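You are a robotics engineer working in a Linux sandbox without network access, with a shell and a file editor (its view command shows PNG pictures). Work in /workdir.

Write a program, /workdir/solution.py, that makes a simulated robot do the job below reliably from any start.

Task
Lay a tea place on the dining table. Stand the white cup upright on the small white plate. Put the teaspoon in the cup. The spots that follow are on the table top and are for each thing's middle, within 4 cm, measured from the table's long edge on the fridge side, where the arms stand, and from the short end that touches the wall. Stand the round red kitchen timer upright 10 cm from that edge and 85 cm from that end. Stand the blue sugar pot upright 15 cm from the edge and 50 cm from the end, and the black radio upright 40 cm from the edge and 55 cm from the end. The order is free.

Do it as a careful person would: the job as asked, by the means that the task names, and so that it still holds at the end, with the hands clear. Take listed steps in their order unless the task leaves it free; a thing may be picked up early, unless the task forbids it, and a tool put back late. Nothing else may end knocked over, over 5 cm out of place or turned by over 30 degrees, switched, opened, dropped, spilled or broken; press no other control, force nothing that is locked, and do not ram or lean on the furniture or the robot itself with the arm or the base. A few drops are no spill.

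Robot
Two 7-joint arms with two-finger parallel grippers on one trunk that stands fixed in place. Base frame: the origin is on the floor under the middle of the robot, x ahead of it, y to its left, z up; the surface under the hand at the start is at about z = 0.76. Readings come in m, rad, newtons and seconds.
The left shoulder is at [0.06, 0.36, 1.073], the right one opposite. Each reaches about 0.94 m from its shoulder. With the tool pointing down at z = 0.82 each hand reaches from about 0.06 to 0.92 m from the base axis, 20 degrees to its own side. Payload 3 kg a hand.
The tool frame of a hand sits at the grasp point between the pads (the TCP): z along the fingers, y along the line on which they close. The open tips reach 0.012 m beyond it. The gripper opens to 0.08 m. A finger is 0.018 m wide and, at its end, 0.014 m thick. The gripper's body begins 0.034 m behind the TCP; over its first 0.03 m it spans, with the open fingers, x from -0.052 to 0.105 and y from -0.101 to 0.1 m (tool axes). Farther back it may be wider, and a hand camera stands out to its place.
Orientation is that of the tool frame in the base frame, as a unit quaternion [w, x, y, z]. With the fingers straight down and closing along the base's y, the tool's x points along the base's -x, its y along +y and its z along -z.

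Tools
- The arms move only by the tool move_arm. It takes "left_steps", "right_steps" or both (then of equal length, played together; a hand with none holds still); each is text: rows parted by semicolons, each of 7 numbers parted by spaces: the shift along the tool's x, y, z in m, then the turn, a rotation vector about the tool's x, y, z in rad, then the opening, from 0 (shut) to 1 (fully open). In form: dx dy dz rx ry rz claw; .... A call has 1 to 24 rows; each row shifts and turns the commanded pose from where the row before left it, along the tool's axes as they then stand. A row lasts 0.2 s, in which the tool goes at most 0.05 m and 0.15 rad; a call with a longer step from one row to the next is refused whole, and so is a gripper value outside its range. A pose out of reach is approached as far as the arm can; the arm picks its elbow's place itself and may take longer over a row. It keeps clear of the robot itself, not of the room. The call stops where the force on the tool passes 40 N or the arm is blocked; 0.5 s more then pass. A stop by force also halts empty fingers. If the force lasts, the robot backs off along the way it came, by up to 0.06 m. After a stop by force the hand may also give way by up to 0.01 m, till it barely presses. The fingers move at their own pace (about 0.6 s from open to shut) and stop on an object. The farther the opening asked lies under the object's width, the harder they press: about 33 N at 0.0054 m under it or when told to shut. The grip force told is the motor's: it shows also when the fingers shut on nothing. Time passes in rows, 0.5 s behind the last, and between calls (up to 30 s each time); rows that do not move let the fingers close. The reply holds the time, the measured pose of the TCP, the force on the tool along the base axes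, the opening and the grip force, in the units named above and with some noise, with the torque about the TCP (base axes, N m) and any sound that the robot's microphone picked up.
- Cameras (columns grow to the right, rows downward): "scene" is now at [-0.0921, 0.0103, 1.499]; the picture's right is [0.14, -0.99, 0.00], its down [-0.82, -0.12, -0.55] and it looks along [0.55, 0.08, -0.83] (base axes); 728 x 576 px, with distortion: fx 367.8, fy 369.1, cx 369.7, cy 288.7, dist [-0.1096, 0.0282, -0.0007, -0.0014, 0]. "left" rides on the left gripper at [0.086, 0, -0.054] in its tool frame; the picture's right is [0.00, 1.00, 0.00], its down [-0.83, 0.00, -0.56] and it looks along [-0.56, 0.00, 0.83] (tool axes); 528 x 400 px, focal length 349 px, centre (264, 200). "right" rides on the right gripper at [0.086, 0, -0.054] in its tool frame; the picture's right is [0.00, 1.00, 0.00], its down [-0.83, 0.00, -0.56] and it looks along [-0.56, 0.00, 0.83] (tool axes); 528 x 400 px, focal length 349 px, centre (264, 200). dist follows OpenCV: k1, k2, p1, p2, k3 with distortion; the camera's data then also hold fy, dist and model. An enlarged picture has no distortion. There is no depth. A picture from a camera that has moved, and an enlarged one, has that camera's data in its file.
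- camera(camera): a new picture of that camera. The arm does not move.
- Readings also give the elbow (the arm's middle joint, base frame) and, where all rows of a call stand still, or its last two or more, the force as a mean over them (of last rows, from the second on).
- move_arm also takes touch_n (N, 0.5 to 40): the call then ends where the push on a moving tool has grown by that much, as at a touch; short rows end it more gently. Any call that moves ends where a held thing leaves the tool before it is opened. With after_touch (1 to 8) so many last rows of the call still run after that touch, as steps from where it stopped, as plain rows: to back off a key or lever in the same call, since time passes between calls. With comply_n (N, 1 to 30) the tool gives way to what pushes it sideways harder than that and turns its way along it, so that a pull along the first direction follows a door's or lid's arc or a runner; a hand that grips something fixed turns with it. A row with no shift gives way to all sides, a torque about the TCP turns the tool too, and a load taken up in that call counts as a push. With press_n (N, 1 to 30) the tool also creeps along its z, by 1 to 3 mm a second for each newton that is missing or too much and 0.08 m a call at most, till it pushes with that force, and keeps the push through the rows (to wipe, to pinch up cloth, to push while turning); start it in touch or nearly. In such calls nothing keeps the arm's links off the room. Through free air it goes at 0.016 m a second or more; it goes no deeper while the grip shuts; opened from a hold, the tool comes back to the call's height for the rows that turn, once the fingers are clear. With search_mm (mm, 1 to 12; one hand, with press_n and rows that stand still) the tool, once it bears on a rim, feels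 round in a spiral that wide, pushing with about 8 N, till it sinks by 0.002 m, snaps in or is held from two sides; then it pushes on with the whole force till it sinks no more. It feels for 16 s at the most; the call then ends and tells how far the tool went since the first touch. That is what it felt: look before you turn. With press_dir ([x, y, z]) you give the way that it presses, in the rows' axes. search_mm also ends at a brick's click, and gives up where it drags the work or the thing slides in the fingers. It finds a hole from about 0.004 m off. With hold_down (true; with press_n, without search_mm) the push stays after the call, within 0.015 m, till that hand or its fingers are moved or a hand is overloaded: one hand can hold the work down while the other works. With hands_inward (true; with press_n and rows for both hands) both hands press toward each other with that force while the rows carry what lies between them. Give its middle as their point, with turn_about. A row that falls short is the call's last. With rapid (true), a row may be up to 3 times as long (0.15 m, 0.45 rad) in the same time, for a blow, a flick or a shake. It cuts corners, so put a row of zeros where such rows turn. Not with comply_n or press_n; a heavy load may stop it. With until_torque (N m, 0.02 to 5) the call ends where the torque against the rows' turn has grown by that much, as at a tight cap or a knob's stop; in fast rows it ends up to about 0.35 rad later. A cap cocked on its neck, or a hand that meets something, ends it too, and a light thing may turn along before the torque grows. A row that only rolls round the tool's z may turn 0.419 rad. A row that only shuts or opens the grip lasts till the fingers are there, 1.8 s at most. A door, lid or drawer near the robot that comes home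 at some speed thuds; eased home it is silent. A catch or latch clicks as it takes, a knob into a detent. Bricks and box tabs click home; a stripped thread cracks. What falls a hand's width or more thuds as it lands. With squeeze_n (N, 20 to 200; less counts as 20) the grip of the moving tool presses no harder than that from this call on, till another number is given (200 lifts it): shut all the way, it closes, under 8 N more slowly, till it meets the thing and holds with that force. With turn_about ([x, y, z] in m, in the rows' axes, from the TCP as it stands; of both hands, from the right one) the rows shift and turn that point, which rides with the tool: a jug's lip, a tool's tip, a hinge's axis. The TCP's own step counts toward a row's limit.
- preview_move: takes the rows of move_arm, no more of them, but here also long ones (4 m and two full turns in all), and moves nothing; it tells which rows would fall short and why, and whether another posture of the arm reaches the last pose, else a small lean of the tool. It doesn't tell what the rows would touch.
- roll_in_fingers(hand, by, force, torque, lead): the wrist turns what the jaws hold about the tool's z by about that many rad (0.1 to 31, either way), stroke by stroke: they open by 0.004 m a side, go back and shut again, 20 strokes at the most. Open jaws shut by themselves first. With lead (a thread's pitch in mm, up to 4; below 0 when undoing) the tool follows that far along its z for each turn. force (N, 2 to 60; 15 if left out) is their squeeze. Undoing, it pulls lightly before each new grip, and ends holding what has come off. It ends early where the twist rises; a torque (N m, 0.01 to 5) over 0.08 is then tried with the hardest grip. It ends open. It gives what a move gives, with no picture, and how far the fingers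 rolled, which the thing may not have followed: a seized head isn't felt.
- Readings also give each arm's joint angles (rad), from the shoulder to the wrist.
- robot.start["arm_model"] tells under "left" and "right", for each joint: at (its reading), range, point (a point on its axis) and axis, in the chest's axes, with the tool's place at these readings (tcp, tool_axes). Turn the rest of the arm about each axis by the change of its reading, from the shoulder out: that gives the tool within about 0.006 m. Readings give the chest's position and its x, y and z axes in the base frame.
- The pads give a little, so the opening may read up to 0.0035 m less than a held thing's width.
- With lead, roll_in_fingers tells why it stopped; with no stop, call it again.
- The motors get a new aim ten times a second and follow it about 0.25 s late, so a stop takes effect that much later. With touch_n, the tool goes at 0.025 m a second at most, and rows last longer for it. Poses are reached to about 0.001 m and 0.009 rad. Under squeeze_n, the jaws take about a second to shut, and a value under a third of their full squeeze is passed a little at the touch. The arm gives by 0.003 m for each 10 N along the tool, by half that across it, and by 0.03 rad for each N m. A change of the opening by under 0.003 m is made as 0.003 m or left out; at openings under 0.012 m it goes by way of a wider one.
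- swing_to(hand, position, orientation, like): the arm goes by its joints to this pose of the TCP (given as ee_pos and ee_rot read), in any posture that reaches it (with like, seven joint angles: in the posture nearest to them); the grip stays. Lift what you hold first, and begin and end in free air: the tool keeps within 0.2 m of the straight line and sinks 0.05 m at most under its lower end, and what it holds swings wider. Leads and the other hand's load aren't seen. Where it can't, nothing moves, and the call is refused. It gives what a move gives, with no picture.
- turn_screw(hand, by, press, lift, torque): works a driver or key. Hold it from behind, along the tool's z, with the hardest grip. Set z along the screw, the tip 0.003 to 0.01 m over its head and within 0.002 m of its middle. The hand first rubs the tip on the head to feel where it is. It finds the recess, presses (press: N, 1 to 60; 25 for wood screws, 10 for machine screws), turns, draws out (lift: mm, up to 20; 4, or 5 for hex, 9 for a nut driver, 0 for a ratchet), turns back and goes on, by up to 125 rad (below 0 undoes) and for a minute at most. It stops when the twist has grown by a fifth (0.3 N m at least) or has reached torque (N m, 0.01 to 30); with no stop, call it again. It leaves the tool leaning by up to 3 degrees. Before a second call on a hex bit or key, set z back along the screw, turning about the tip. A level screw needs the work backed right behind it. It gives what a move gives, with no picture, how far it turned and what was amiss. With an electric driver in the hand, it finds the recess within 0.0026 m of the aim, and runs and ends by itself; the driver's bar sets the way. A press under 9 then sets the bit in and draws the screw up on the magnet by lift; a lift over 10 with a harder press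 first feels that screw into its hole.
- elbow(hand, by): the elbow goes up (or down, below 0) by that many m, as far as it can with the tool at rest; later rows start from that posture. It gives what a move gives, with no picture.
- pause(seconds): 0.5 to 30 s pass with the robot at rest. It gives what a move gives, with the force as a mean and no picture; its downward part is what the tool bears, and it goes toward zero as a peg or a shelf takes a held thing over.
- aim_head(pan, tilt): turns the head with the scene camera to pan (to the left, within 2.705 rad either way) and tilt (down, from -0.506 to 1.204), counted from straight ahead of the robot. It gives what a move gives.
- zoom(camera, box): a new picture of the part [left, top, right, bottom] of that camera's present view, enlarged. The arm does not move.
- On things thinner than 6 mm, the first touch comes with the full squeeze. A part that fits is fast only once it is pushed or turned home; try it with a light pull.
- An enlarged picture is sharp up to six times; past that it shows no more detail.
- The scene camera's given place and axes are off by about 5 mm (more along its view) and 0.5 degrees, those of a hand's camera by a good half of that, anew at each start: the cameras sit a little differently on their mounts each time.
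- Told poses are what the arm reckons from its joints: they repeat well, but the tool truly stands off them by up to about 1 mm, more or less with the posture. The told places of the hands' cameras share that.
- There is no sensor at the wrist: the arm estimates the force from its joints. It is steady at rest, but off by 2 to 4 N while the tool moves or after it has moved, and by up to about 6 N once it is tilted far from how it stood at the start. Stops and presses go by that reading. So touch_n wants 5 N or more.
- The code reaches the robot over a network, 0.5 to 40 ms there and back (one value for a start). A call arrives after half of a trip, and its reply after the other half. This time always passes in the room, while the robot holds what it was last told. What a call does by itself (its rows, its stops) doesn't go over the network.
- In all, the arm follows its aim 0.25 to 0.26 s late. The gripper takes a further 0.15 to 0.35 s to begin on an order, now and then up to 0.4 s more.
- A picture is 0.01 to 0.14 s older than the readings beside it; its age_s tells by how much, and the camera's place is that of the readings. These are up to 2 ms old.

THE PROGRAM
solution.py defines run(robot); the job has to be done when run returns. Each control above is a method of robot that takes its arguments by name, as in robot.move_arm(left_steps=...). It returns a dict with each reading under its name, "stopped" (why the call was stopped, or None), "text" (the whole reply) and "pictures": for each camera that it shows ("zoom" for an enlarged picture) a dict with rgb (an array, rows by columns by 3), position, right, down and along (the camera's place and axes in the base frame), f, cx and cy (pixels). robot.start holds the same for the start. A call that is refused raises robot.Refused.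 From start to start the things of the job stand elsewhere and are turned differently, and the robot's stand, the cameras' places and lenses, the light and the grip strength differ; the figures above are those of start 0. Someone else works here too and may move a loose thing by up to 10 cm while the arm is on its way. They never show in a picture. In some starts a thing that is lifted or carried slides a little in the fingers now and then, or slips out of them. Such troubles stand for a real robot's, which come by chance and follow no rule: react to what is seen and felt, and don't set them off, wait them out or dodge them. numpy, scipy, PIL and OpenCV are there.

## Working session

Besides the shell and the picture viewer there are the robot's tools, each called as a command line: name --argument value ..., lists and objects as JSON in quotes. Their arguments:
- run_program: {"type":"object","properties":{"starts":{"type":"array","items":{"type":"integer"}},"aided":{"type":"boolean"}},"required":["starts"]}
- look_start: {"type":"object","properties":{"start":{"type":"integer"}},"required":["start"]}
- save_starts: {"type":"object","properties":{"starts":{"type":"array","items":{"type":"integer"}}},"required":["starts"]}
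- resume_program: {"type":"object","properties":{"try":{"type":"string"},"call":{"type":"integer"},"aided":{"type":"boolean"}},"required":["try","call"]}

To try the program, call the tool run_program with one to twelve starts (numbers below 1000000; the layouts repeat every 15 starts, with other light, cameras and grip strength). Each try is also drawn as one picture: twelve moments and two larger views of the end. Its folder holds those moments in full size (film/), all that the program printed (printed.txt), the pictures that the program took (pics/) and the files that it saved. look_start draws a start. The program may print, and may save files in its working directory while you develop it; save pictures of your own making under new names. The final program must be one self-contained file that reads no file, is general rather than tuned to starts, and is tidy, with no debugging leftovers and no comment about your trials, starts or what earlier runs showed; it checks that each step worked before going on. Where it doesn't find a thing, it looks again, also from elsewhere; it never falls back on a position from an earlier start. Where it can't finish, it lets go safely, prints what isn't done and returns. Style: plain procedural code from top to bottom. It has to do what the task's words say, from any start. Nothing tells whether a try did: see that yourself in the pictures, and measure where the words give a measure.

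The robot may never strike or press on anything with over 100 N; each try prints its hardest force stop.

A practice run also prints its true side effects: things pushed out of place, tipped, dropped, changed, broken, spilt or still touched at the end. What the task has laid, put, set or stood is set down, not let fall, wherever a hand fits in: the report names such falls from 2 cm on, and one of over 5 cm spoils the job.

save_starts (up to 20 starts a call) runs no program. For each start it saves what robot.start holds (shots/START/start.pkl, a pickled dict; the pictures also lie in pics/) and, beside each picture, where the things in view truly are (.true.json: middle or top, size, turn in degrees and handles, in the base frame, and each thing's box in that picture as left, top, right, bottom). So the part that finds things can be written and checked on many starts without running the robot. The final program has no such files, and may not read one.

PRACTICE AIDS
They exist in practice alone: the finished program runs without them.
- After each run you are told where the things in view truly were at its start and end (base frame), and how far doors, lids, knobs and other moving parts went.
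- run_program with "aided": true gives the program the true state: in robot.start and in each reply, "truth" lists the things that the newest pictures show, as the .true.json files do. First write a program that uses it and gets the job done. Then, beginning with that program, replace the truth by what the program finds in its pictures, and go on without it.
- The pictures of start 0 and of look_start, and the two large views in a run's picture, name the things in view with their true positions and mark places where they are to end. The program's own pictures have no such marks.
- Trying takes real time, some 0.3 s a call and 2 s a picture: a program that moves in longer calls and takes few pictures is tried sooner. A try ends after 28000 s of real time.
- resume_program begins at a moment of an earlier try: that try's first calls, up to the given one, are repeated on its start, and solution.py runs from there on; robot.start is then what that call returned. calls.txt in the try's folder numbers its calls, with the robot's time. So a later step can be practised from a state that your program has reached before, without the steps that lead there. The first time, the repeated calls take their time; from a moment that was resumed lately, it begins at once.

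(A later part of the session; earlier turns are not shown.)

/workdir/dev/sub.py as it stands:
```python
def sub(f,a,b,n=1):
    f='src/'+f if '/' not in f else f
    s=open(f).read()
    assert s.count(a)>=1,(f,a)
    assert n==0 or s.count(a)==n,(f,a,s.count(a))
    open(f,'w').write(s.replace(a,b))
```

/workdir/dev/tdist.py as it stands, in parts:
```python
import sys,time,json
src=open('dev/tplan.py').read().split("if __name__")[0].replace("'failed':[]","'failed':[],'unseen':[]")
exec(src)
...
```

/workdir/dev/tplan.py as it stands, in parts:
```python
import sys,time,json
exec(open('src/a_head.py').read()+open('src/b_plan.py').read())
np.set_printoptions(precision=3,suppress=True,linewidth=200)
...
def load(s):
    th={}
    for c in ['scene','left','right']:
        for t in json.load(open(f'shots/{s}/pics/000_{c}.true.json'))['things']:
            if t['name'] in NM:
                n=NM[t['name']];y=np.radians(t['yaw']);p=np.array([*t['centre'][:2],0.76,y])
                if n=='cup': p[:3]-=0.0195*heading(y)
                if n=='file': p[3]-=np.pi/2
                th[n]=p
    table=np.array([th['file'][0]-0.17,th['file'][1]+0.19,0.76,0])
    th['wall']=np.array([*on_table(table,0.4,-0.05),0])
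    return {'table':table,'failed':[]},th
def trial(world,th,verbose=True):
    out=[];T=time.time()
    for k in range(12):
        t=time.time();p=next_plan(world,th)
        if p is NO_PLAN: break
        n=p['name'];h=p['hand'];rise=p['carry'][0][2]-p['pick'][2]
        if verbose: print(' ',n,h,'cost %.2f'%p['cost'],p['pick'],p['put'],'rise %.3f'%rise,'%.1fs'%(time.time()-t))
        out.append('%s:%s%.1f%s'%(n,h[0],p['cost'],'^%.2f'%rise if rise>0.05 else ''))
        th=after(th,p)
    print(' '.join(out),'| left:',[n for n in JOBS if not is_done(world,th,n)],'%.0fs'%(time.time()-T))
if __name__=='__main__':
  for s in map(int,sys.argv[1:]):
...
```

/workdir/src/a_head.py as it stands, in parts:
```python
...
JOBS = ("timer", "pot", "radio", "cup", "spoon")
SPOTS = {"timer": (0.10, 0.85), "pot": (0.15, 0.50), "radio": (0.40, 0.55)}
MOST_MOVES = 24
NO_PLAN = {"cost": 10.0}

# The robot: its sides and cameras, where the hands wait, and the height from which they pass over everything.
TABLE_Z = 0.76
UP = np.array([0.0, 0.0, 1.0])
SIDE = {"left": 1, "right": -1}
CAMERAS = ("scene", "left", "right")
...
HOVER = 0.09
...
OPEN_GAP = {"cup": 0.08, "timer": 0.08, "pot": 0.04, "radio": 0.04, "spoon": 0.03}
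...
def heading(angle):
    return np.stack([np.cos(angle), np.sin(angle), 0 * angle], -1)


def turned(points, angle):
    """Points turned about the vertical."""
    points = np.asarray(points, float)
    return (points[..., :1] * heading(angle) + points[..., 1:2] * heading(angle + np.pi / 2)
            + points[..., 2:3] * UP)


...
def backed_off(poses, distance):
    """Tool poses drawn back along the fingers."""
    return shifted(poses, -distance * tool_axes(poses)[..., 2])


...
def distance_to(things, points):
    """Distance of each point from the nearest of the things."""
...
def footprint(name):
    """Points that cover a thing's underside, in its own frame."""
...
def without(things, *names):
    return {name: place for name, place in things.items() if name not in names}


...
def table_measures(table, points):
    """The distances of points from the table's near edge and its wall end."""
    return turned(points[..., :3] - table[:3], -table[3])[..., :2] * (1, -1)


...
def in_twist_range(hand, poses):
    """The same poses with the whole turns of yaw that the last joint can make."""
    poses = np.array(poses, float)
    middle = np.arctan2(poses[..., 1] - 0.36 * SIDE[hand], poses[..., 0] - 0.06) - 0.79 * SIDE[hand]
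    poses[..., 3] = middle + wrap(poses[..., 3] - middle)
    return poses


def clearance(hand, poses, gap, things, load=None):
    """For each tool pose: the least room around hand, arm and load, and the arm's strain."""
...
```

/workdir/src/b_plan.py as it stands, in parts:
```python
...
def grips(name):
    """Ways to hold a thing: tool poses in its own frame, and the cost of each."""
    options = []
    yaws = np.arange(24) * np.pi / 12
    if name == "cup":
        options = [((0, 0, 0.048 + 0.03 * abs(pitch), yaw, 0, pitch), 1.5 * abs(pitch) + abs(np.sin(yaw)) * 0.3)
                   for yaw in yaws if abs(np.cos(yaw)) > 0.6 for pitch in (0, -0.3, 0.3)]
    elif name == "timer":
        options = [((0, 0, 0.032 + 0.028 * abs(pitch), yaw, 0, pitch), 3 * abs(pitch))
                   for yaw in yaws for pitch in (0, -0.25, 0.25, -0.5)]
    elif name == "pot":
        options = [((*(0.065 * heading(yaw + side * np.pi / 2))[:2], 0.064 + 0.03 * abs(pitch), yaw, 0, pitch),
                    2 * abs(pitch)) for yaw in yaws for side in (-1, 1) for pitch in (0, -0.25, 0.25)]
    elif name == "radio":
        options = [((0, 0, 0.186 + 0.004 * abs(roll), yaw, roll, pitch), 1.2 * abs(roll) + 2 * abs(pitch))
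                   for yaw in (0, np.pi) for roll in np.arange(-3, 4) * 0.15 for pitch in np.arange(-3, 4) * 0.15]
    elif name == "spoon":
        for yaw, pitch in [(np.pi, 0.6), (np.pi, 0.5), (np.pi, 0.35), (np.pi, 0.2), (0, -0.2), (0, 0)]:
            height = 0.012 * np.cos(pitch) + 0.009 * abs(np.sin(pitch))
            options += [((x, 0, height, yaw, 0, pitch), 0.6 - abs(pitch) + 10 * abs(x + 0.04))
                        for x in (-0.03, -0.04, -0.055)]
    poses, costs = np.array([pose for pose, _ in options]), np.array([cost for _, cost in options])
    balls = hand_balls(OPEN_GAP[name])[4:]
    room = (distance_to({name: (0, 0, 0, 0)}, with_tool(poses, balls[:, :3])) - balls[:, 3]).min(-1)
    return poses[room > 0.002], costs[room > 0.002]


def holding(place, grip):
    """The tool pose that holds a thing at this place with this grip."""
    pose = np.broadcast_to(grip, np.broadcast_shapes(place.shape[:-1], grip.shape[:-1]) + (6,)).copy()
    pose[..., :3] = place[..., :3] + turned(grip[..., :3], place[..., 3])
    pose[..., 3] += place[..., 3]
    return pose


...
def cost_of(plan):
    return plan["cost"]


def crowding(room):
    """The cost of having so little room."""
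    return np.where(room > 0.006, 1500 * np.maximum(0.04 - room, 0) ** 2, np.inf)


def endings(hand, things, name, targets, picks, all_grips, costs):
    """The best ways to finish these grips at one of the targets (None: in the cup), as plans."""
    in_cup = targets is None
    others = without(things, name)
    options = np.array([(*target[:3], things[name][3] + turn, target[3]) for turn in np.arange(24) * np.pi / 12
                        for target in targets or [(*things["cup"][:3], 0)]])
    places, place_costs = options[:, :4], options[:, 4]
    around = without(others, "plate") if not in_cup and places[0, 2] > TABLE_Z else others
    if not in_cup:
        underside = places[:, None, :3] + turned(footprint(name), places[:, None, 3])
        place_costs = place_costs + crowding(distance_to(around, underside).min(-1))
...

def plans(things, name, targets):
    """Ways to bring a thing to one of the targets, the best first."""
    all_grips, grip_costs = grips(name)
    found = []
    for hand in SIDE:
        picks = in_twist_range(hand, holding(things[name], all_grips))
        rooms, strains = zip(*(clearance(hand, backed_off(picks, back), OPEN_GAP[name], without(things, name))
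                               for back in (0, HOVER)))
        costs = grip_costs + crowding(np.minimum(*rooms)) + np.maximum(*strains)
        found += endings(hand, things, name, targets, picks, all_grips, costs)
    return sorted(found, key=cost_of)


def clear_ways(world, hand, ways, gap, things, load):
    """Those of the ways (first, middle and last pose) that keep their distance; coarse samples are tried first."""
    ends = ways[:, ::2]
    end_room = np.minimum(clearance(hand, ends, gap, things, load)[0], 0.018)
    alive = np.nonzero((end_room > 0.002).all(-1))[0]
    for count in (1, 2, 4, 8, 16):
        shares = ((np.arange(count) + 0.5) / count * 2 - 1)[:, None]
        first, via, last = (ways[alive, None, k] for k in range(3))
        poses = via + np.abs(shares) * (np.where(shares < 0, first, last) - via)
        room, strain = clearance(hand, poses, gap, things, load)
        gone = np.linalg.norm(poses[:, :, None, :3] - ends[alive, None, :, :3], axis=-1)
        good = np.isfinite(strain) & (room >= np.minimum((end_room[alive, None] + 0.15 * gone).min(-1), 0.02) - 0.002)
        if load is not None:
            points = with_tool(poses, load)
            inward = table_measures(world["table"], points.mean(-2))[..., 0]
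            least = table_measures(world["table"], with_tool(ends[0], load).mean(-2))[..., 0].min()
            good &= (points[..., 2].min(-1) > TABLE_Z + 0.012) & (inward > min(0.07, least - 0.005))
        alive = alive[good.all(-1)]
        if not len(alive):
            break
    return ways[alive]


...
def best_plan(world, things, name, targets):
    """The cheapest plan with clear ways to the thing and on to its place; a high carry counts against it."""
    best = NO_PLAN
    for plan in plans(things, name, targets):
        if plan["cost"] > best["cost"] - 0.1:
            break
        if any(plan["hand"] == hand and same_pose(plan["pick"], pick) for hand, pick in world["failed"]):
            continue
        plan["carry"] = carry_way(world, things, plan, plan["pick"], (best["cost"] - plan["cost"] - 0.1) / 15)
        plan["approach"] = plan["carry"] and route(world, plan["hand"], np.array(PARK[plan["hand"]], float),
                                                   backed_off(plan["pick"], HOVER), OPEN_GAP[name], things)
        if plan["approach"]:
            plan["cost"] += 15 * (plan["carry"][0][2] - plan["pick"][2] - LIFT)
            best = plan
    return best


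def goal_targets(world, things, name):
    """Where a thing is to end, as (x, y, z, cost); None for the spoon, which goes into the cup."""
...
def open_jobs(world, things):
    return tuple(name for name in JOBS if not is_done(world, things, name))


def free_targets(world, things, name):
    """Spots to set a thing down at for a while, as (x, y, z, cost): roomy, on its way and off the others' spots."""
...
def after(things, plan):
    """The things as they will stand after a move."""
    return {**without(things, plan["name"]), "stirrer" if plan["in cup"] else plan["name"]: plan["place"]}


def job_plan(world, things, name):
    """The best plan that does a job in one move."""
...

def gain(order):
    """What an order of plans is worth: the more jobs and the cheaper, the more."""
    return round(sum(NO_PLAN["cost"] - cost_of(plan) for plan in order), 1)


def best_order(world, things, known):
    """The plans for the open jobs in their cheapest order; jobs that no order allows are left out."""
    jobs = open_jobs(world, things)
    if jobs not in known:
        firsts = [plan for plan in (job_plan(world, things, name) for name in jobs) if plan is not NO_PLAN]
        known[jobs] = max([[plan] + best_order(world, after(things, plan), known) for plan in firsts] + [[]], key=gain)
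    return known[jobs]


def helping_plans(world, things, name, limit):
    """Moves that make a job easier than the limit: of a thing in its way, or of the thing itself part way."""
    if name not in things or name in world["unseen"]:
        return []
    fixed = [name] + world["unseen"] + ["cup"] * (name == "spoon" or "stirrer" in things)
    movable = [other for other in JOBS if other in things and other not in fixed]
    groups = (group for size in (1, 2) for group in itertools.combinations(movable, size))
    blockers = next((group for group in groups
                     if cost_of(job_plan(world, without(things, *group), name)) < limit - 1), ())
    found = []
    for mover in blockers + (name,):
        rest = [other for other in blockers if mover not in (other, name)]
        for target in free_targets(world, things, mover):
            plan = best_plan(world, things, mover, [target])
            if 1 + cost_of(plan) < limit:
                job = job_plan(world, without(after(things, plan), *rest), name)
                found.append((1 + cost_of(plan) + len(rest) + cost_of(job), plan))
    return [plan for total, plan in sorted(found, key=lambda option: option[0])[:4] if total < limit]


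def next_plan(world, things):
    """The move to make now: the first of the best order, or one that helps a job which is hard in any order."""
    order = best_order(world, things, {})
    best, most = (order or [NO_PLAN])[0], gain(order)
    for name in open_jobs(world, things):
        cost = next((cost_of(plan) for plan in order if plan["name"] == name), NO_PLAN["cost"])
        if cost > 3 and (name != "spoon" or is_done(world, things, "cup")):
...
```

```bash
cd /workdir && cp -r src src_bak_v1 && python - <<'E'
exec(open('dev/sub.py').read())
b='b_plan.py'
s=open('src/'+b).read()
a=s.index('def plans(things, name, targets):');z=s.index('def clear_ways(')
s=s[:a]+'''def pickings(hand, things, name):
    """A thing's grips, the tool poses that take them, and what each costs this hand."""
    all_grips, costs = grips(name)
    picks = in_twist_range(hand, holding(things[name], all_grips))
    rooms, strains = zip(*(clearance(hand, backed_off(picks, back), OPEN_GAP[name], without(things, name))
                           for back in (0, HOVER)))
    return all_grips, picks, costs + crowding(np.minimum(*rooms)) + np.maximum(*strains)


'''+s[z:]
a=s.index('def gain(order):')
s=s[:a]+'''def gain(order):
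    """What an order of plans is worth: the more jobs and the cheaper, the more."""
    return round(sum(JOB_WORTH - 1 - cost_of(plan) for plan in order), 1)


def best_order(world, things, known):
    """The plans for the open jobs in their cheapest order; jobs that no order allows are left out."""
    jobs = open_jobs(world, things)
    if jobs not in known:
        firsts = [plan for plan in (job_plan(world, things, name) for name in jobs) if plan is not NO_PLAN]
        known[jobs] = max([[plan] + best_order(world, after(things, plan), known) for plan in firsts] + [[]], key=gain)
    return known[jobs]


def effort(world, things, name):
    """What a job will cost once it has its turn: one move, or about two if the thing can at least be picked up."""
    ready = dict(things)
    if name == "spoon" and "cup" in things and "plate" in things:
        ready["cup"] = np.r_[goal_targets(world, things, "cup")[0][:3], things["cup"][3]]
    two_moves = 5 + min(pickings(hand, things, name)[2].min() for hand in SIDE)
    return min(cost_of(job_plan(world, ready, name)), two_moves)


def helping_plans(world, things, name, limit):
    """Moves that make a job easier than the limit, the best first: of a thing in its way, or its own part way."""
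    fixed = [name] + world["unseen"] + ["cup"] * ("stirrer" in things)
    movable = [other for other in JOBS if other in things and other not in fixed]
    groups = (group for size in (1, 2, 3) for group in itertools.combinations(movable, size))
    blockers = next((group for group in groups if effort(world, without(things, *group), name) < limit - 1), ())
    found = []
    for mover in blockers + (name,):
        rest = [other for other in blockers if mover not in (other, name)]
        for target in free_targets(world, things, mover):
            plan = best_plan(world, things, mover, [target])
            if cost_of(plan) < limit - 1:
                then = effort(world, without(after(things, plan), *rest), name)
                found += [(1 + cost_of(plan) + len(rest) + then, plan)] * int(then < limit - 1)
    return [plan for _, plan in sorted(found, key=lambda option: option[0])]


def helping_runs(world, things, name, limit, depth=4):
    """Some runs of helping moves, each going on till the job is easy or nothing helps any more."""
    limit = min(limit, effort(world, things, name))
    if limit < HARD or not depth:
        return []
    return [[plan] + next(iter(helping_runs(world, after(things, plan), name, np.inf, depth - 1)), [])
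            for plan in helping_plans(world, things, name, limit)[:depth if depth == 4 else 1]]


def outlook(world, things, moves):
    """What it all comes to, with these moves first and the open jobs after them; and all those plans."""
    for plan in moves:
        things = after(things, plan)
    order = best_order(world, things, {})
    return gain(moves + order) - JOB_WORTH * (len(moves) + len(open_jobs(world, things))), moves + order


def next_plan(world, things):
    """The move to make now: the first of the best order, or of a run that helps a job which is hard in any order."""
    options = [outlook(world, things, [])]
    costs = {plan["name"]: cost_of(plan) for plan in options[0][1]}
    for name in open_jobs(world, things):
        if name in things and name not in world["unseen"]:
            runs = helping_runs(world, things, name, costs.get(name, np.inf))
            options += [outlook(world, things, moves) for moves in runs]
    return next(iter(max(options, key=lambda option: option[0])[1]), NO_PLAN)
'''
open('src/'+b,'w').write(s)
sub(b,'def endings(hand, things, name, targets, picks, all_grips, costs):\n    """The best ways to finish these grips at one of the targets (None: in the cup), as plans."""\n',
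'def plans(hand, things, name, targets):\n    """The best ways for a hand to bring a thing to one of the targets (None: into the cup)."""\n    all_grips, picks, costs = pickings(hand, things, name)\n')
sub(b,'for plan in plans(things, name, targets):','for plan in sorted((plan for hand in SIDE for plan in plans(hand, things, name, targets)), key=cost_of):')
s=open('src/'+b).read()
a=s.index('def pickings(');z=s.index('def clear_ways(');blk=s[a:z];s=s[:a]+s[z:]
a=s.index('def plans(');s=s[:a]+blk+s[a:]
open('src/'+b,'w').write(s)
sub('a_head.py','''MOST_MOVES = 24
NO_PLAN = {"cost": 10.0}
''','''MOST_MOVES = 24

# Costs, where making a move at all counts 1: from which a job is hard, from which it is out, and what it is worth.
HARD = 3.0
NO_PLAN = {"cost": 10.0}
JOB_WORTH = 30.0
''')
E
cat > dev/tdrop.py <<'E'
import sys,time,json,os,pickle
SRC=os.environ.get('SRC','src')
src=open('dev/tplan.py').read().split("if __name__")[0].replace("'failed':[]","'failed':[],'unseen':[]").replace("'src/","'"+SRC+"/")
exec(src)
def valid(world,th,n,p,gap):
    pts=p[:3]+turned(footprint(n),p[3]);m=table_measures(world['table'],pts)
    return distance_to(without(th,n),pts+0.002*UP).min()>gap and m.min()>0.01 and m[:,0].max()<0.74
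def sim(world,th,out):
    for k in range(16):
        p=next_plan(world,th)
        if p is NO_PLAN: break
        yield th,p
        out.append('%s:%s%.1f'%(p['name'],p['hand'][0],p['cost']));th=after(th,p)
    out.append('| left %s'%(open_jobs(world,th),))
if sys.argv[1]=='base':
    base={}
    for s in range(15):
        T=time.time();world,th=load(s);out=[];base[s]=(world,list(sim(world,th,out)));print(s,' '.join(out),'%.0fs'%(time.time()-T),flush=True)
    if len(sys.argv)>2: pickle.dump(base,open('dev/base.pkl','wb'))
else:
    base=pickle.load(open('dev/base.pkl','rb'));kind=sys.argv[1]
    for seed in (range(int(sys.argv[2]),int(sys.argv[3])) if sys.argv[2]!='-' else map(int,sys.argv[3:])):
        rng=np.random.default_rng(seed);world,steps=base[seed%15]
        for _ in range(2000):
            th,plan=steps[rng.integers(len(steps))];n=plan['name']
            if kind=='spoon' and n!='spoon' or kind=='drop' and n=='spoon': continue
            p=th[n].copy()
            if kind=='shove': p[:3]+=rng.uniform(0.04,0.10)*heading(np.array(rng.uniform(0,6.283)))
            else:
                f=rng.uniform();p[:2]+=f*(plan['place'][:2]-p[:2])+rng.normal(size=2)*(0.04 if n=='spoon' else 0.015);p[3]+=rng.normal()*(0.7 if n=='spoon' else 0.2)
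            if valid(world,th,n,p,0.01 if kind=='shove' else 0.002): break
        T=time.time();out=[];list(sim(world,{**th,n:p},out));print(seed,seed%15,n,p,' '.join(out),'%.0fs'%(time.time()-T),flush=True)
E
export OMP_NUM_THREADS=1; (SRC=src_bak_v1 python dev/tdrop.py base > dev/base_old.txt 2>&1 &); python dev/tdrop.py base save > dev/base_new.txt 2>&1; sleep 20; cat dev/base_old.txt dev/base_new.txt
```

```text
0 timer:l1.3 cup:r0.4 spoon:l0.9 pot:r0.0 radio:r1.3 | left () 9s
1 timer:l0.2 radio:r1.0 cup:r0.4 spoon:l2.1 pot:r0.0 | left () 10s
2 timer:l0.2 pot:r0.0 cup:r0.5 spoon:l2.3 radio:r1.1 | left () 13s
3 timer:l0.7 cup:r0.6 spoon:l1.5 pot:r0.0 radio:r0.8 | left () 8s
4 cup:l0.4 timer:r0.4 pot:l0.0 spoon:l0.9 radio:r1.4 | left () 9s
5 timer:l0.1 cup:r0.4 spoon:l0.9 pot:r0.1 radio:r1.3 | left () 6s
6 timer:l0.6 pot:r0.0 cup:r0.5 spoon:l4.1 radio:r1.1 | left () 12s
7 timer:l1.2 cup:r0.5 spoon:l2.2 pot:r0.0 radio:r1.1 | left () 9s
8 radio:r1.2 timer:l0.4 cup:r0.5 spoon:l1.0 pot:l0.0 radio:l1.1 | left () 45s
9 radio:r0.6 cup:l1.5 spoon:l0.4 radio:l0.8 timer:l0.4 pot:l0.0 | left () 19s
10 cup:l0.3 timer:l0.7 pot:l0.0 spoon:l1.9 radio:r1.1 | left () 11s
11 timer:l2.8 cup:r0.5 spoon:r2.1 pot:r0.0 radio:r1.3 | left () 9s
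12 cup:l0.5 timer:l0.1 spoon:r1.5 pot:r0.0 radio:r0.8 | left () 12s
13 timer:l1.3 cup:r0.4 spoon:l1.3 pot:r0.0 radio:r1.1 | left () 9s
14 timer:l0.5 cup:l0.9 radio:l2.8 spoon:l1.2 pot:l0.0 | left () 8s
0 timer:l1.3 cup:r0.4 spoon:l0.9 pot:r0.0 radio:r1.3 | left () 10s
1 timer:l0.2 radio:r1.0 cup:r0.4 spoon:l2.1 pot:r0.0 | left () 12s
2 timer:l0.2 pot:r0.0 cup:r0.5 spoon:l2.3 radio:r1.1 | left () 14s
3 timer:l0.7 cup:r0.6 spoon:l1.5 pot:r0.0 radio:r0.8 | left () 10s
4 cup:l0.4 timer:r0.4 pot:l0.0 spoon:l0.9 radio:r1.4 | left () 9s
5 timer:l0.1 cup:r0.4 spoon:l0.9 pot:r0.1 radio:r1.3 | left () 7s
6 timer:l0.6 pot:r0.0 cup:r0.5 spoon:l4.1 radio:r1.1 | left () 19s
7 timer:l1.2 cup:r0.5 spoon:l2.2 pot:r0.0 radio:r1.1 | left () 10s
8 radio:r1.2 timer:l0.4 cup:r0.5 spoon:l1.0 pot:l0.0 radio:l1.1 | left () 49s
9 radio:r0.6 cup:l1.5 spoon:l0.4 radio:l0.8 timer:l0.4 pot:l0.0 | left () 24s
10 cup:l0.3 timer:l0.7 pot:l0.0 spoon:l1.9 radio:r1.1 | left () 14s
11 timer:l2.8 cup:r0.5 spoon:r2.1 pot:r0.0 radio:r1.3 | left () 10s
12 cup:l0.5 timer:l0.1 spoon:r1.5 pot:r0.0 radio:r0.8 | left () 11s
13 timer:l1.3 cup:r0.4 spoon:l1.3 pot:r0.0 radio:r1.1 | left () 9s
14 timer:l0.5 cup:l0.9 radio:l2.8 spoon:l1.2 pot:l0.0 | left () 11s
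```

```bash
cd /workdir && export OMP_NUM_THREADS=1; (python dev/tdrop.py spoon 0 75 > dev/ts_a.txt 2>&1 &); (python dev/tdrop.py drop 100 145 > dev/td_a.txt 2>&1; python dev/tdrop.py shove 200 260 > dev/tv_a.txt 2>&1 ) & sleep 570; wc -l dev/ts_a.txt dev/td_a.txt dev/tv_a.txt; grep -v "left ()" dev/ts_a.txt dev/td_a.txt dev/tv_a.txt
```

```text
   75 dev/ts_a.txt
   45 dev/td_a.txt
   60 dev/tv_a.txt
  180 total
dev/ts_a.txt:2 2 spoon [0.495 0.149 0.76  0.371] radio:r1.5 | left ('spoon',) 1s
dev/ts_a.txt:11 11 spoon [ 0.465 -0.002  0.76  -2.132] pot:r0.0 radio:r1.3 | left ('spoon',) 1s
dev/ts_a.txt:18 3 spoon [ 0.467 -0.04   0.76  -1.095] pot:r0.0 radio:r0.8 | left ('spoon',) 1s
dev/ts_a.txt:19 4 spoon [0.407 0.043 0.76  2.96 ] radio:r1.4 | left ('spoon',) 1s
dev/ts_a.txt:23 8 spoon [0.705 0.063 0.76  1.97 ] pot:l0.0 radio:l1.2 | left ('spoon',) 1s
dev/ts_a.txt:32 2 spoon [0.481 0.123 0.76  0.217] radio:r1.5 | left ('spoon',) 1s
dev/ts_a.txt:36 6 spoon [ 0.639  0.361  0.76  -1.519] radio:r1.3 | left ('spoon',) 0s
dev/ts_a.txt:41 11 spoon [ 0.432 -0.042  0.76  -2.265] pot:r0.0 radio:r1.3 | left ('spoon',) 1s
dev/tv_a.txt:222 12 spoon [0.496 0.108 0.76  1.571] pot:l1.8 radio:r0.8 | left ('spoon',) 1s
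dev/tv_a.txt:242 2 spoon [0.478 0.425 0.76  0.175] radio:r1.1 | left ('spoon',) 1s
```

```bash
cd /workdir && export OMP_NUM_THREADS=1; cat > dev/twhy.py <<'E'
import sys
A=sys.argv[1:]
s=open('dev/tdrop.py').read().replace("T=time.time();out=[];list(sim(world,{**th,n:p},out));print(seed,seed%15,n,p,' '.join(out),'%.0fs'%(time.time()-T),flush=True)",'''th={**th,n:p}
        for t,pl in sim(world,th,[]): th=after(t,pl)
        print(seed,{k:v[[0,1,3]] for k,v in th.items() if k!='wall'})
        for g in [(),('cup',),('pot',),('timer',),('radio',),('plate',),('file',),('cup','pot'),('cup','timer'),('cup','pot','timer','radio'),('cup','pot','timer','radio','plate')]:
            print('   ',g,'%.1f'%effort(world,without(th,*g),n),end='')
        print()''')
exec(s)
E
python dev/twhy.py spoon - 2 11 18 19 23 32 36 41; python dev/twhy.py shove - 222 242
```

```text
2 {'plate': array([0.49 , 0.02 , 1.571]), 'spoon': array([0.495, 0.149, 0.371]), 'file': array([0.45, 0.52, 0.14]), 'timer': array([ 0.38 , -0.14 , -0.908]), 'pot': array([ 0.43,  0.21, -1.92]), 'cup': array([ 0.49 ,  0.02 , -1.745]), 'radio': array([0.68 , 0.16 , 0.925])}
    () 10.0    ('cup',) 10.0    ('pot',) 10.0    ('timer',) 10.0    ('radio',) 10.0    ('plate',) 10.0    ('file',) 10.0    ('cup', 'pot') 10.0    ('cup', 'timer') 10.0    ('cup', 'pot', 'timer', 'radio') 10.0    ('cup', 'pot', 'timer', 'radio', 'plate') 5.6
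11 {'plate': array([ 0.544, -0.04 , -1.763]), 'spoon': array([ 0.465, -0.002, -2.132]), 'file': array([0.5 , 0.47, 0.14]), 'timer': array([ 0.43 , -0.19 ,  5.323]), 'cup': array([ 0.544, -0.04 ,  2.635]), 'pot': array([0.48, 0.16, 1.92]), 'radio': array([0.73 , 0.11 , 3.368])}
    () 10.0    ('cup',) 10.0    ('pot',) 10.0    ('timer',) 10.0    ('radio',) 10.0    ('plate',) 10.0    ('file',) 10.0    ('cup', 'pot') 10.0    ('cup', 'timer') 10.0    ('cup', 'pot', 'timer', 'radio') 10.0    ('cup', 'pot', 'timer', 'radio', 'plate') 5.1
18 {'plate': array([ 0.374, -0.05 ,  2.827]), 'spoon': array([ 0.467, -0.04 , -1.095]), 'file': array([0.45, 0.47, 0.14]), 'timer': array([ 0.38 , -0.19 , -2.077]), 'cup': array([ 0.374, -0.05 , -0.838]), 'pot': array([0.43 , 0.16 , 0.297]), 'radio': array([0.68 , 0.11 , 0.576])}
    () 10.0    ('cup',) 10.0    ('pot',) 10.0    ('timer',) 10.0    ('radio',) 10.0    ('plate',) 10.0    ('file',) 10.0    ('cup', 'pot') 10.0    ('cup', 'timer') 10.0    ('cup', 'pot', 'timer', 'radio') 10.0    ('cup', 'pot', 'timer', 'radio', 'plate') 5.6
19 {'plate': array([ 0.39 , -0.047,  3.089]), 'spoon': array([0.407, 0.043, 2.96 ]), 'file': array([0.45, 0.47, 0.14]), 'cup': array([ 0.39 , -0.047, -1.78 ]), 'timer': array([ 0.38 , -0.19 ,  6.615]), 'pot': array([0.43 , 0.16 , 3.089]), 'radio': array([0.68, 0.11, 1.1 ])}
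    () 10.0    ('cup',) 10.0    ('pot',) 10.0    ('timer',) 10.0    ('radio',) 10.0    ('plate',) 10.0    ('file',) 10.0    ('cup', 'pot') 10.0    ('cup', 'timer') 10.0    ('cup', 'pot', 'timer', 'radio') 10.0    ('cup', 'pot', 'timer', 'radio', 'plate') 5.2
23 {'plate': array([ 0.637, -0.016, -1.623]), 'spoon': array([0.705, 0.063, 1.97 ]), 'file': array([0.55, 0.57, 0.14]), 'timer': array([ 0.48 , -0.09 , -2.356]), 'cup': array([ 0.637, -0.016,  3.543]), 'pot': array([0.53 , 0.26 , 0.873]), 'radio': array([ 0.78 ,  0.21 , -1.396])}
    () 10.0    ('cup',) 10.0    ('pot',) 10.0    ('timer',) 10.0    ('radio',) 10.0    ('plate',) 10.0    ('file',) 10.0    ('cup', 'pot') 10.0    ('cup', 'timer') 10.0    ('cup', 'pot', 'timer', 'radio') 10.0    ('cup', 'pot', 'timer', 'radio', 'plate') 5.8
32 {'plate': array([0.49 , 0.02 , 1.571]), 'spoon': array([0.481, 0.123, 0.217]), 'file': array([0.45, 0.52, 0.14]), 'timer': array([ 0.38 , -0.14 , -0.908]), 'pot': array([ 0.43,  0.21, -1.92]), 'cup': array([ 0.49 ,  0.02 , -1.745]), 'radio': array([0.68 , 0.16 , 5.637])}
    () 10.0    ('cup',) 10.0    ('pot',) 10.0    ('timer',) 10.0    ('radio',) 10.0    ('plate',) 10.0    ('file',) 10.0    ('cup', 'pot') 10.0    ('cup', 'timer') 10.0    ('cup', 'pot', 'timer', 'radio') 10.0    ('cup', 'pot', 'timer', 'radio', 'plate') 5.7
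36 {'plate': array([ 0.489,  0.003, -1.588]), 'spoon': array([ 0.639,  0.361, -1.519]), 'file': array([0.5 , 0.52, 0.14]), 'timer': array([ 0.43, -0.14,  0.  ]), 'pot': array([ 0.48,  0.21, -0.07]), 'cup': array([0.489, 0.003, 2.356]), 'radio': array([0.73 , 0.16 , 2.199])}
    () 10.0    ('cup',) 10.0    ('pot',) 10.0    ('timer',) 10.0    ('radio',) 10.0    ('plate',) 10.0    ('file',) 1.8    ('cup', 'pot') 10.0    ('cup', 'timer') 10.0    ('cup', 'pot', 'timer', 'radio') 10.0    ('cup', 'pot', 'timer', 'radio', 'plate') 10.0
41 {'plate': array([ 0.544, -0.04 , -1.763]), 'spoon': array([ 0.432, -0.042, -2.265]), 'file': array([0.5 , 0.47, 0.14]), 'timer': array([ 0.43 , -0.19 ,  5.323]), 'cup': array([ 0.544, -0.04 ,  2.635]), 'pot': array([0.48, 0.16, 1.92]), 'radio': array([0.73 , 0.11 , 3.368])}
    () 10.0    ('cup',) 10.0    ('pot',) 10.0    ('timer',) 10.0    ('radio',) 10.0    ('plate',) 10.0    ('file',) 10.0    ('cup', 'pot') 10.0    ('cup', 'timer') 10.0    ('cup', 'pot', 'timer', 'radio') 10.0    ('cup', 'pot', 'timer', 'radio', 'plate') 5.1
222 {'plate': array([0.408, 0.013, 1.728]), 'spoon': array([0.496, 0.108, 1.571]), 'file': array([0.45, 0.52, 0.14]), 'cup': array([ 0.408,  0.013, -2.112]), 'timer': array([ 0.38 , -0.14 , -1.693]), 'pot': array([ 0.42 ,  0.227, -1.466]), 'radio': array([0.68 , 0.16 , 2.199])}
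    () 10.0    ('cup',) 10.0    ('pot',) 10.0    ('timer',) 10.0    ('radio',) 10.0    ('plate',) 7.3    ('file',) 10.0    ('cup', 'pot') 10.0    ('cup', 'timer') 10.0    ('cup', 'pot', 'timer', 'radio') 10.0    ('cup', 'pot', 'timer', 'radio', 'plate') 5.4
242 {'plate': array([0.49 , 0.02 , 1.571]), 'spoon': array([0.478, 0.425, 0.175]), 'file': array([0.45, 0.52, 0.14]), 'timer': array([ 0.38 , -0.14 , -0.908]), 'pot': array([ 0.43,  0.21, -1.92]), 'cup': array([ 0.49 ,  0.02 , -1.745]), 'radio': array([0.68, 0.16, 0.14])}
    () 10.0    ('cup',) 10.0    ('pot',) 10.0    ('timer',) 10.0    ('radio',) 10.0    ('plate',) 10.0    ('file',) 3.5    ('cup', 'pot') 10.0    ('cup', 'timer') 10.0    ('cup', 'pot', 'timer', 'radio') 10.0    ('cup', 'pot', 'timer', 'radio', 'plate') 10.0
```

```bash
cd /workdir && export OMP_NUM_THREADS=1; grep -h "DROP" runs/*/out.txt | cut -c1-200; python - <<'E'
exec(open('dev/sub.py').read())
sub('b_plan.py','for x in (-0.03, -0.04, -0.055)]','for x in (-0.063, -0.055, -0.04, -0.03, -0.01, 0.015)]')
E
(python dev/tdrop.py shove - 222 242 > dev/tmp1.txt &) ; python dev/tdrop.py spoon - 2 11 18 19 23 32 36 41; cat dev/tmp1.txt
```

```text
  86.0 DROP 0.025 [ 0.653 -0.139  0.764  2.758] 0 [0.764, 0.834] off 0.014083384489711163 [ 0.639 -0.139  0.76   1.571]
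 149.9 DROP 0.045 [ 0.646 -0.123  0.746  2.862] 44 [0.746, 0.86] off 0.017018593710607943 [ 0.639 -0.139  0.76   1.571]
2 2 spoon [0.495 0.149 0.76  0.371] pot:l0.9 spoon:r3.6 pot:l0.0 spoon:r1.1 radio:r1.1 | left () 47s
11 11 spoon [ 0.465 -0.002  0.76  -2.132] pot:r0.0 radio:r1.3 | left ('spoon',) 1s
18 3 spoon [ 0.467 -0.04   0.76  -1.095] pot:r0.0 radio:r0.8 | left ('spoon',) 1s
19 4 spoon [0.407 0.043 0.76  2.96 ] pot:r0.6 spoon:l2.9 pot:r0.0 radio:r1.4 | left () 7s
23 8 spoon [0.705 0.063 0.76  1.97 ] pot:l0.0 radio:l1.2 | left ('spoon',) 1s
32 2 spoon [0.481 0.123 0.76  0.217] pot:l0.6 spoon:r3.7 pot:l0.0 radio:r1.1 | left () 58s
36 6 spoon [ 0.639  0.361  0.76  -1.519] spoon:l3.1 spoon:l1.1 radio:r1.1 | left () 4s
41 11 spoon [ 0.432 -0.042  0.76  -2.265] cup:l2.3 spoon:r3.6 pot:r0.0 cup:r0.5 radio:r1.3 spoon:r0.6 | left () 64s
222 12 spoon [0.496 0.108 0.76  1.571] spoon:r2.8 pot:r0.0 radio:r0.8 spoon:r0.9 | left () 8s
242 2 spoon [0.478 0.425 0.76  0.175] radio:r1.1 | left ('spoon',) 1s
```

```bash
cd /workdir && python - <<'E'
import glob,pickle,collections,os
for run in sorted(glob.glob('runs/*')):
    if not os.path.exists(run+'/out.txt'): 
        p=run+'/printed.txt'
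        continue
    cur=None;o=[]
    for l in open(run+'/out.txt'):
        w=l.split()
        if 'PLAN' in w and 'NO' not in w: cur=w[w.index('PLAN')+1]
        if 'left the tool' in l: o.append(cur+':out')
        if 'sits_well False' in l: o.append(cur+':slid')
        if ' lower False' in l: o.append(cur+':lowerfail')
    if o: print(run[5:],o)
E
grep -l "left the tool" runs/*/printed.txt | head -20
```

```text
runs/004_start1/printed.txt
runs/005_start15/printed.txtTraceback (most recent call last):
  File "<stdin>", line 10, in <module>
TypeError: unsupported operand type(s) for +: 'NoneType' and 'str'
```

```bash
cd /workdir && python - <<'E'
import glob,pickle,collections,os
n=0
for run in sorted(glob.glob('runs/*')):
    if not os.path.exists(run+'/log.pkl'): continue
    L=pickle.load(open(run+'/log.pkl','rb'));o=[];n+=1
    prev=None
    for e in L:
        r=e[-1];kw=e[1]
        if not isinstance(r,dict): continue
        if 'left the tool' in (r.get('stopped') or ''):
            h='left' if 'left_steps' in kw else 'right'
            o.append('out(gap %.3f z %.2f)'%(prev[h+'_finger_gap'],prev[h+'_ee_pos'][2]))
        if 'left_finger_gap' in r: prev=r
    if os.path.exists(run+'/out.txt'):
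        t=open(run+'/out.txt').read();o+=['slid']*t.count('sits_well False')
    if o: print(run[5:],o)
print(n)
E
grep -h "left the tool" runs/004_start1/printed.txt runs/005_start15/printed.txt | cut -c1-200; grep -B6 -A3 "PUT BACK" runs/019_start114/out.txt | cut -c1-170
```

```text
005_start15 ['out(gap 0.064 z 0.85)']
007_start25 ['out(gap 0.011 z 0.97)']
008_start31 ['out(gap 0.012 z 0.97)', 'out(gap 0.064 z 0.81)', 'out(gap 0.064 z 0.85)', 'out(gap 0.012 z 0.97)']
016_start33 ['out(gap 0.012 z 0.97)']
016_start35 ['out(gap 0.012 z 0.97)', 'out(gap 0.012 z 0.97)']
016_start42 ['slid']
017_start24 ['out(gap 0.012 z 0.95)', 'out(gap 0.012 z 0.97)', 'out(gap 0.010 z 0.80)']
017_start25 ['out(gap 0.061 z 0.84)', 'out(gap 0.011 z 0.80)']
019_start112 ['out(gap 0.009 z 0.80)']
019_start114 ['slid']
019_start115 ['out(gap 0.012 z 0.97)']
49
lift t 57.5 [0.6494, 0.2296, 0.8997] F [-0.6, -1.2, -0.8] T [0.05, -0.31, -0.01] gap 0.0517 0.1 q [0.225, 0.387, -0.007, 2.014, 0.003, 0.742, 0.213] STOP stopped in row 6 (left hand): the held thing l
   43.0 LOST carry [0.5682, -0.236, 0.8534] [-0.5, -0.2, -0.4] 0.0135 0.1 [0.305, 0.297, -0.063, 2.321, 0.03, 0.522, 0.55] stopped in row 8 (right hand): the held thing left the tool; the commanded po
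 445.8     fit_in_place #259 timer 0.48 
 445.8 reach_for True [0.4933, 0.3476, 0.8243] F[-1.0, -0.9, 0.1] gap 0.0394 grip 0.1 
 452.2   sits_well False [0.76, 0.845] 
 452.2 carry False [0.4925, 0.3481, 0.8512] F[-1.0, -1.1, 2.7] gap 0.0047 grip 24.9 
 455.4     #266 STOP stopped in row 2 (left hand): the force on the tool changed by as much as was asked; the commanded pose now li
 455.4   lower True dz 27 [0.493, 0.3478, 0.8514] F[-1.6, -1.2, -1.9] gap 0.0047 grip 24.8 
 455.4 put_back PUT BACK 
 458.1 let_go [0.4943, 0.3483, 0.931] F[-0.1, -1.7, -1.7] gap 0.0398 grip 0.1 
 462.4     fit_nearby #272 file 0.55 [0.551 0.572 0.76  3.279] d=0 err 1 2 mm 180 deg 
 462.4     fit_nearby #272 radio 0.40 [0.79  0.212 0.76  4.447] d=1 err -0 1 mm -0 deg 
```

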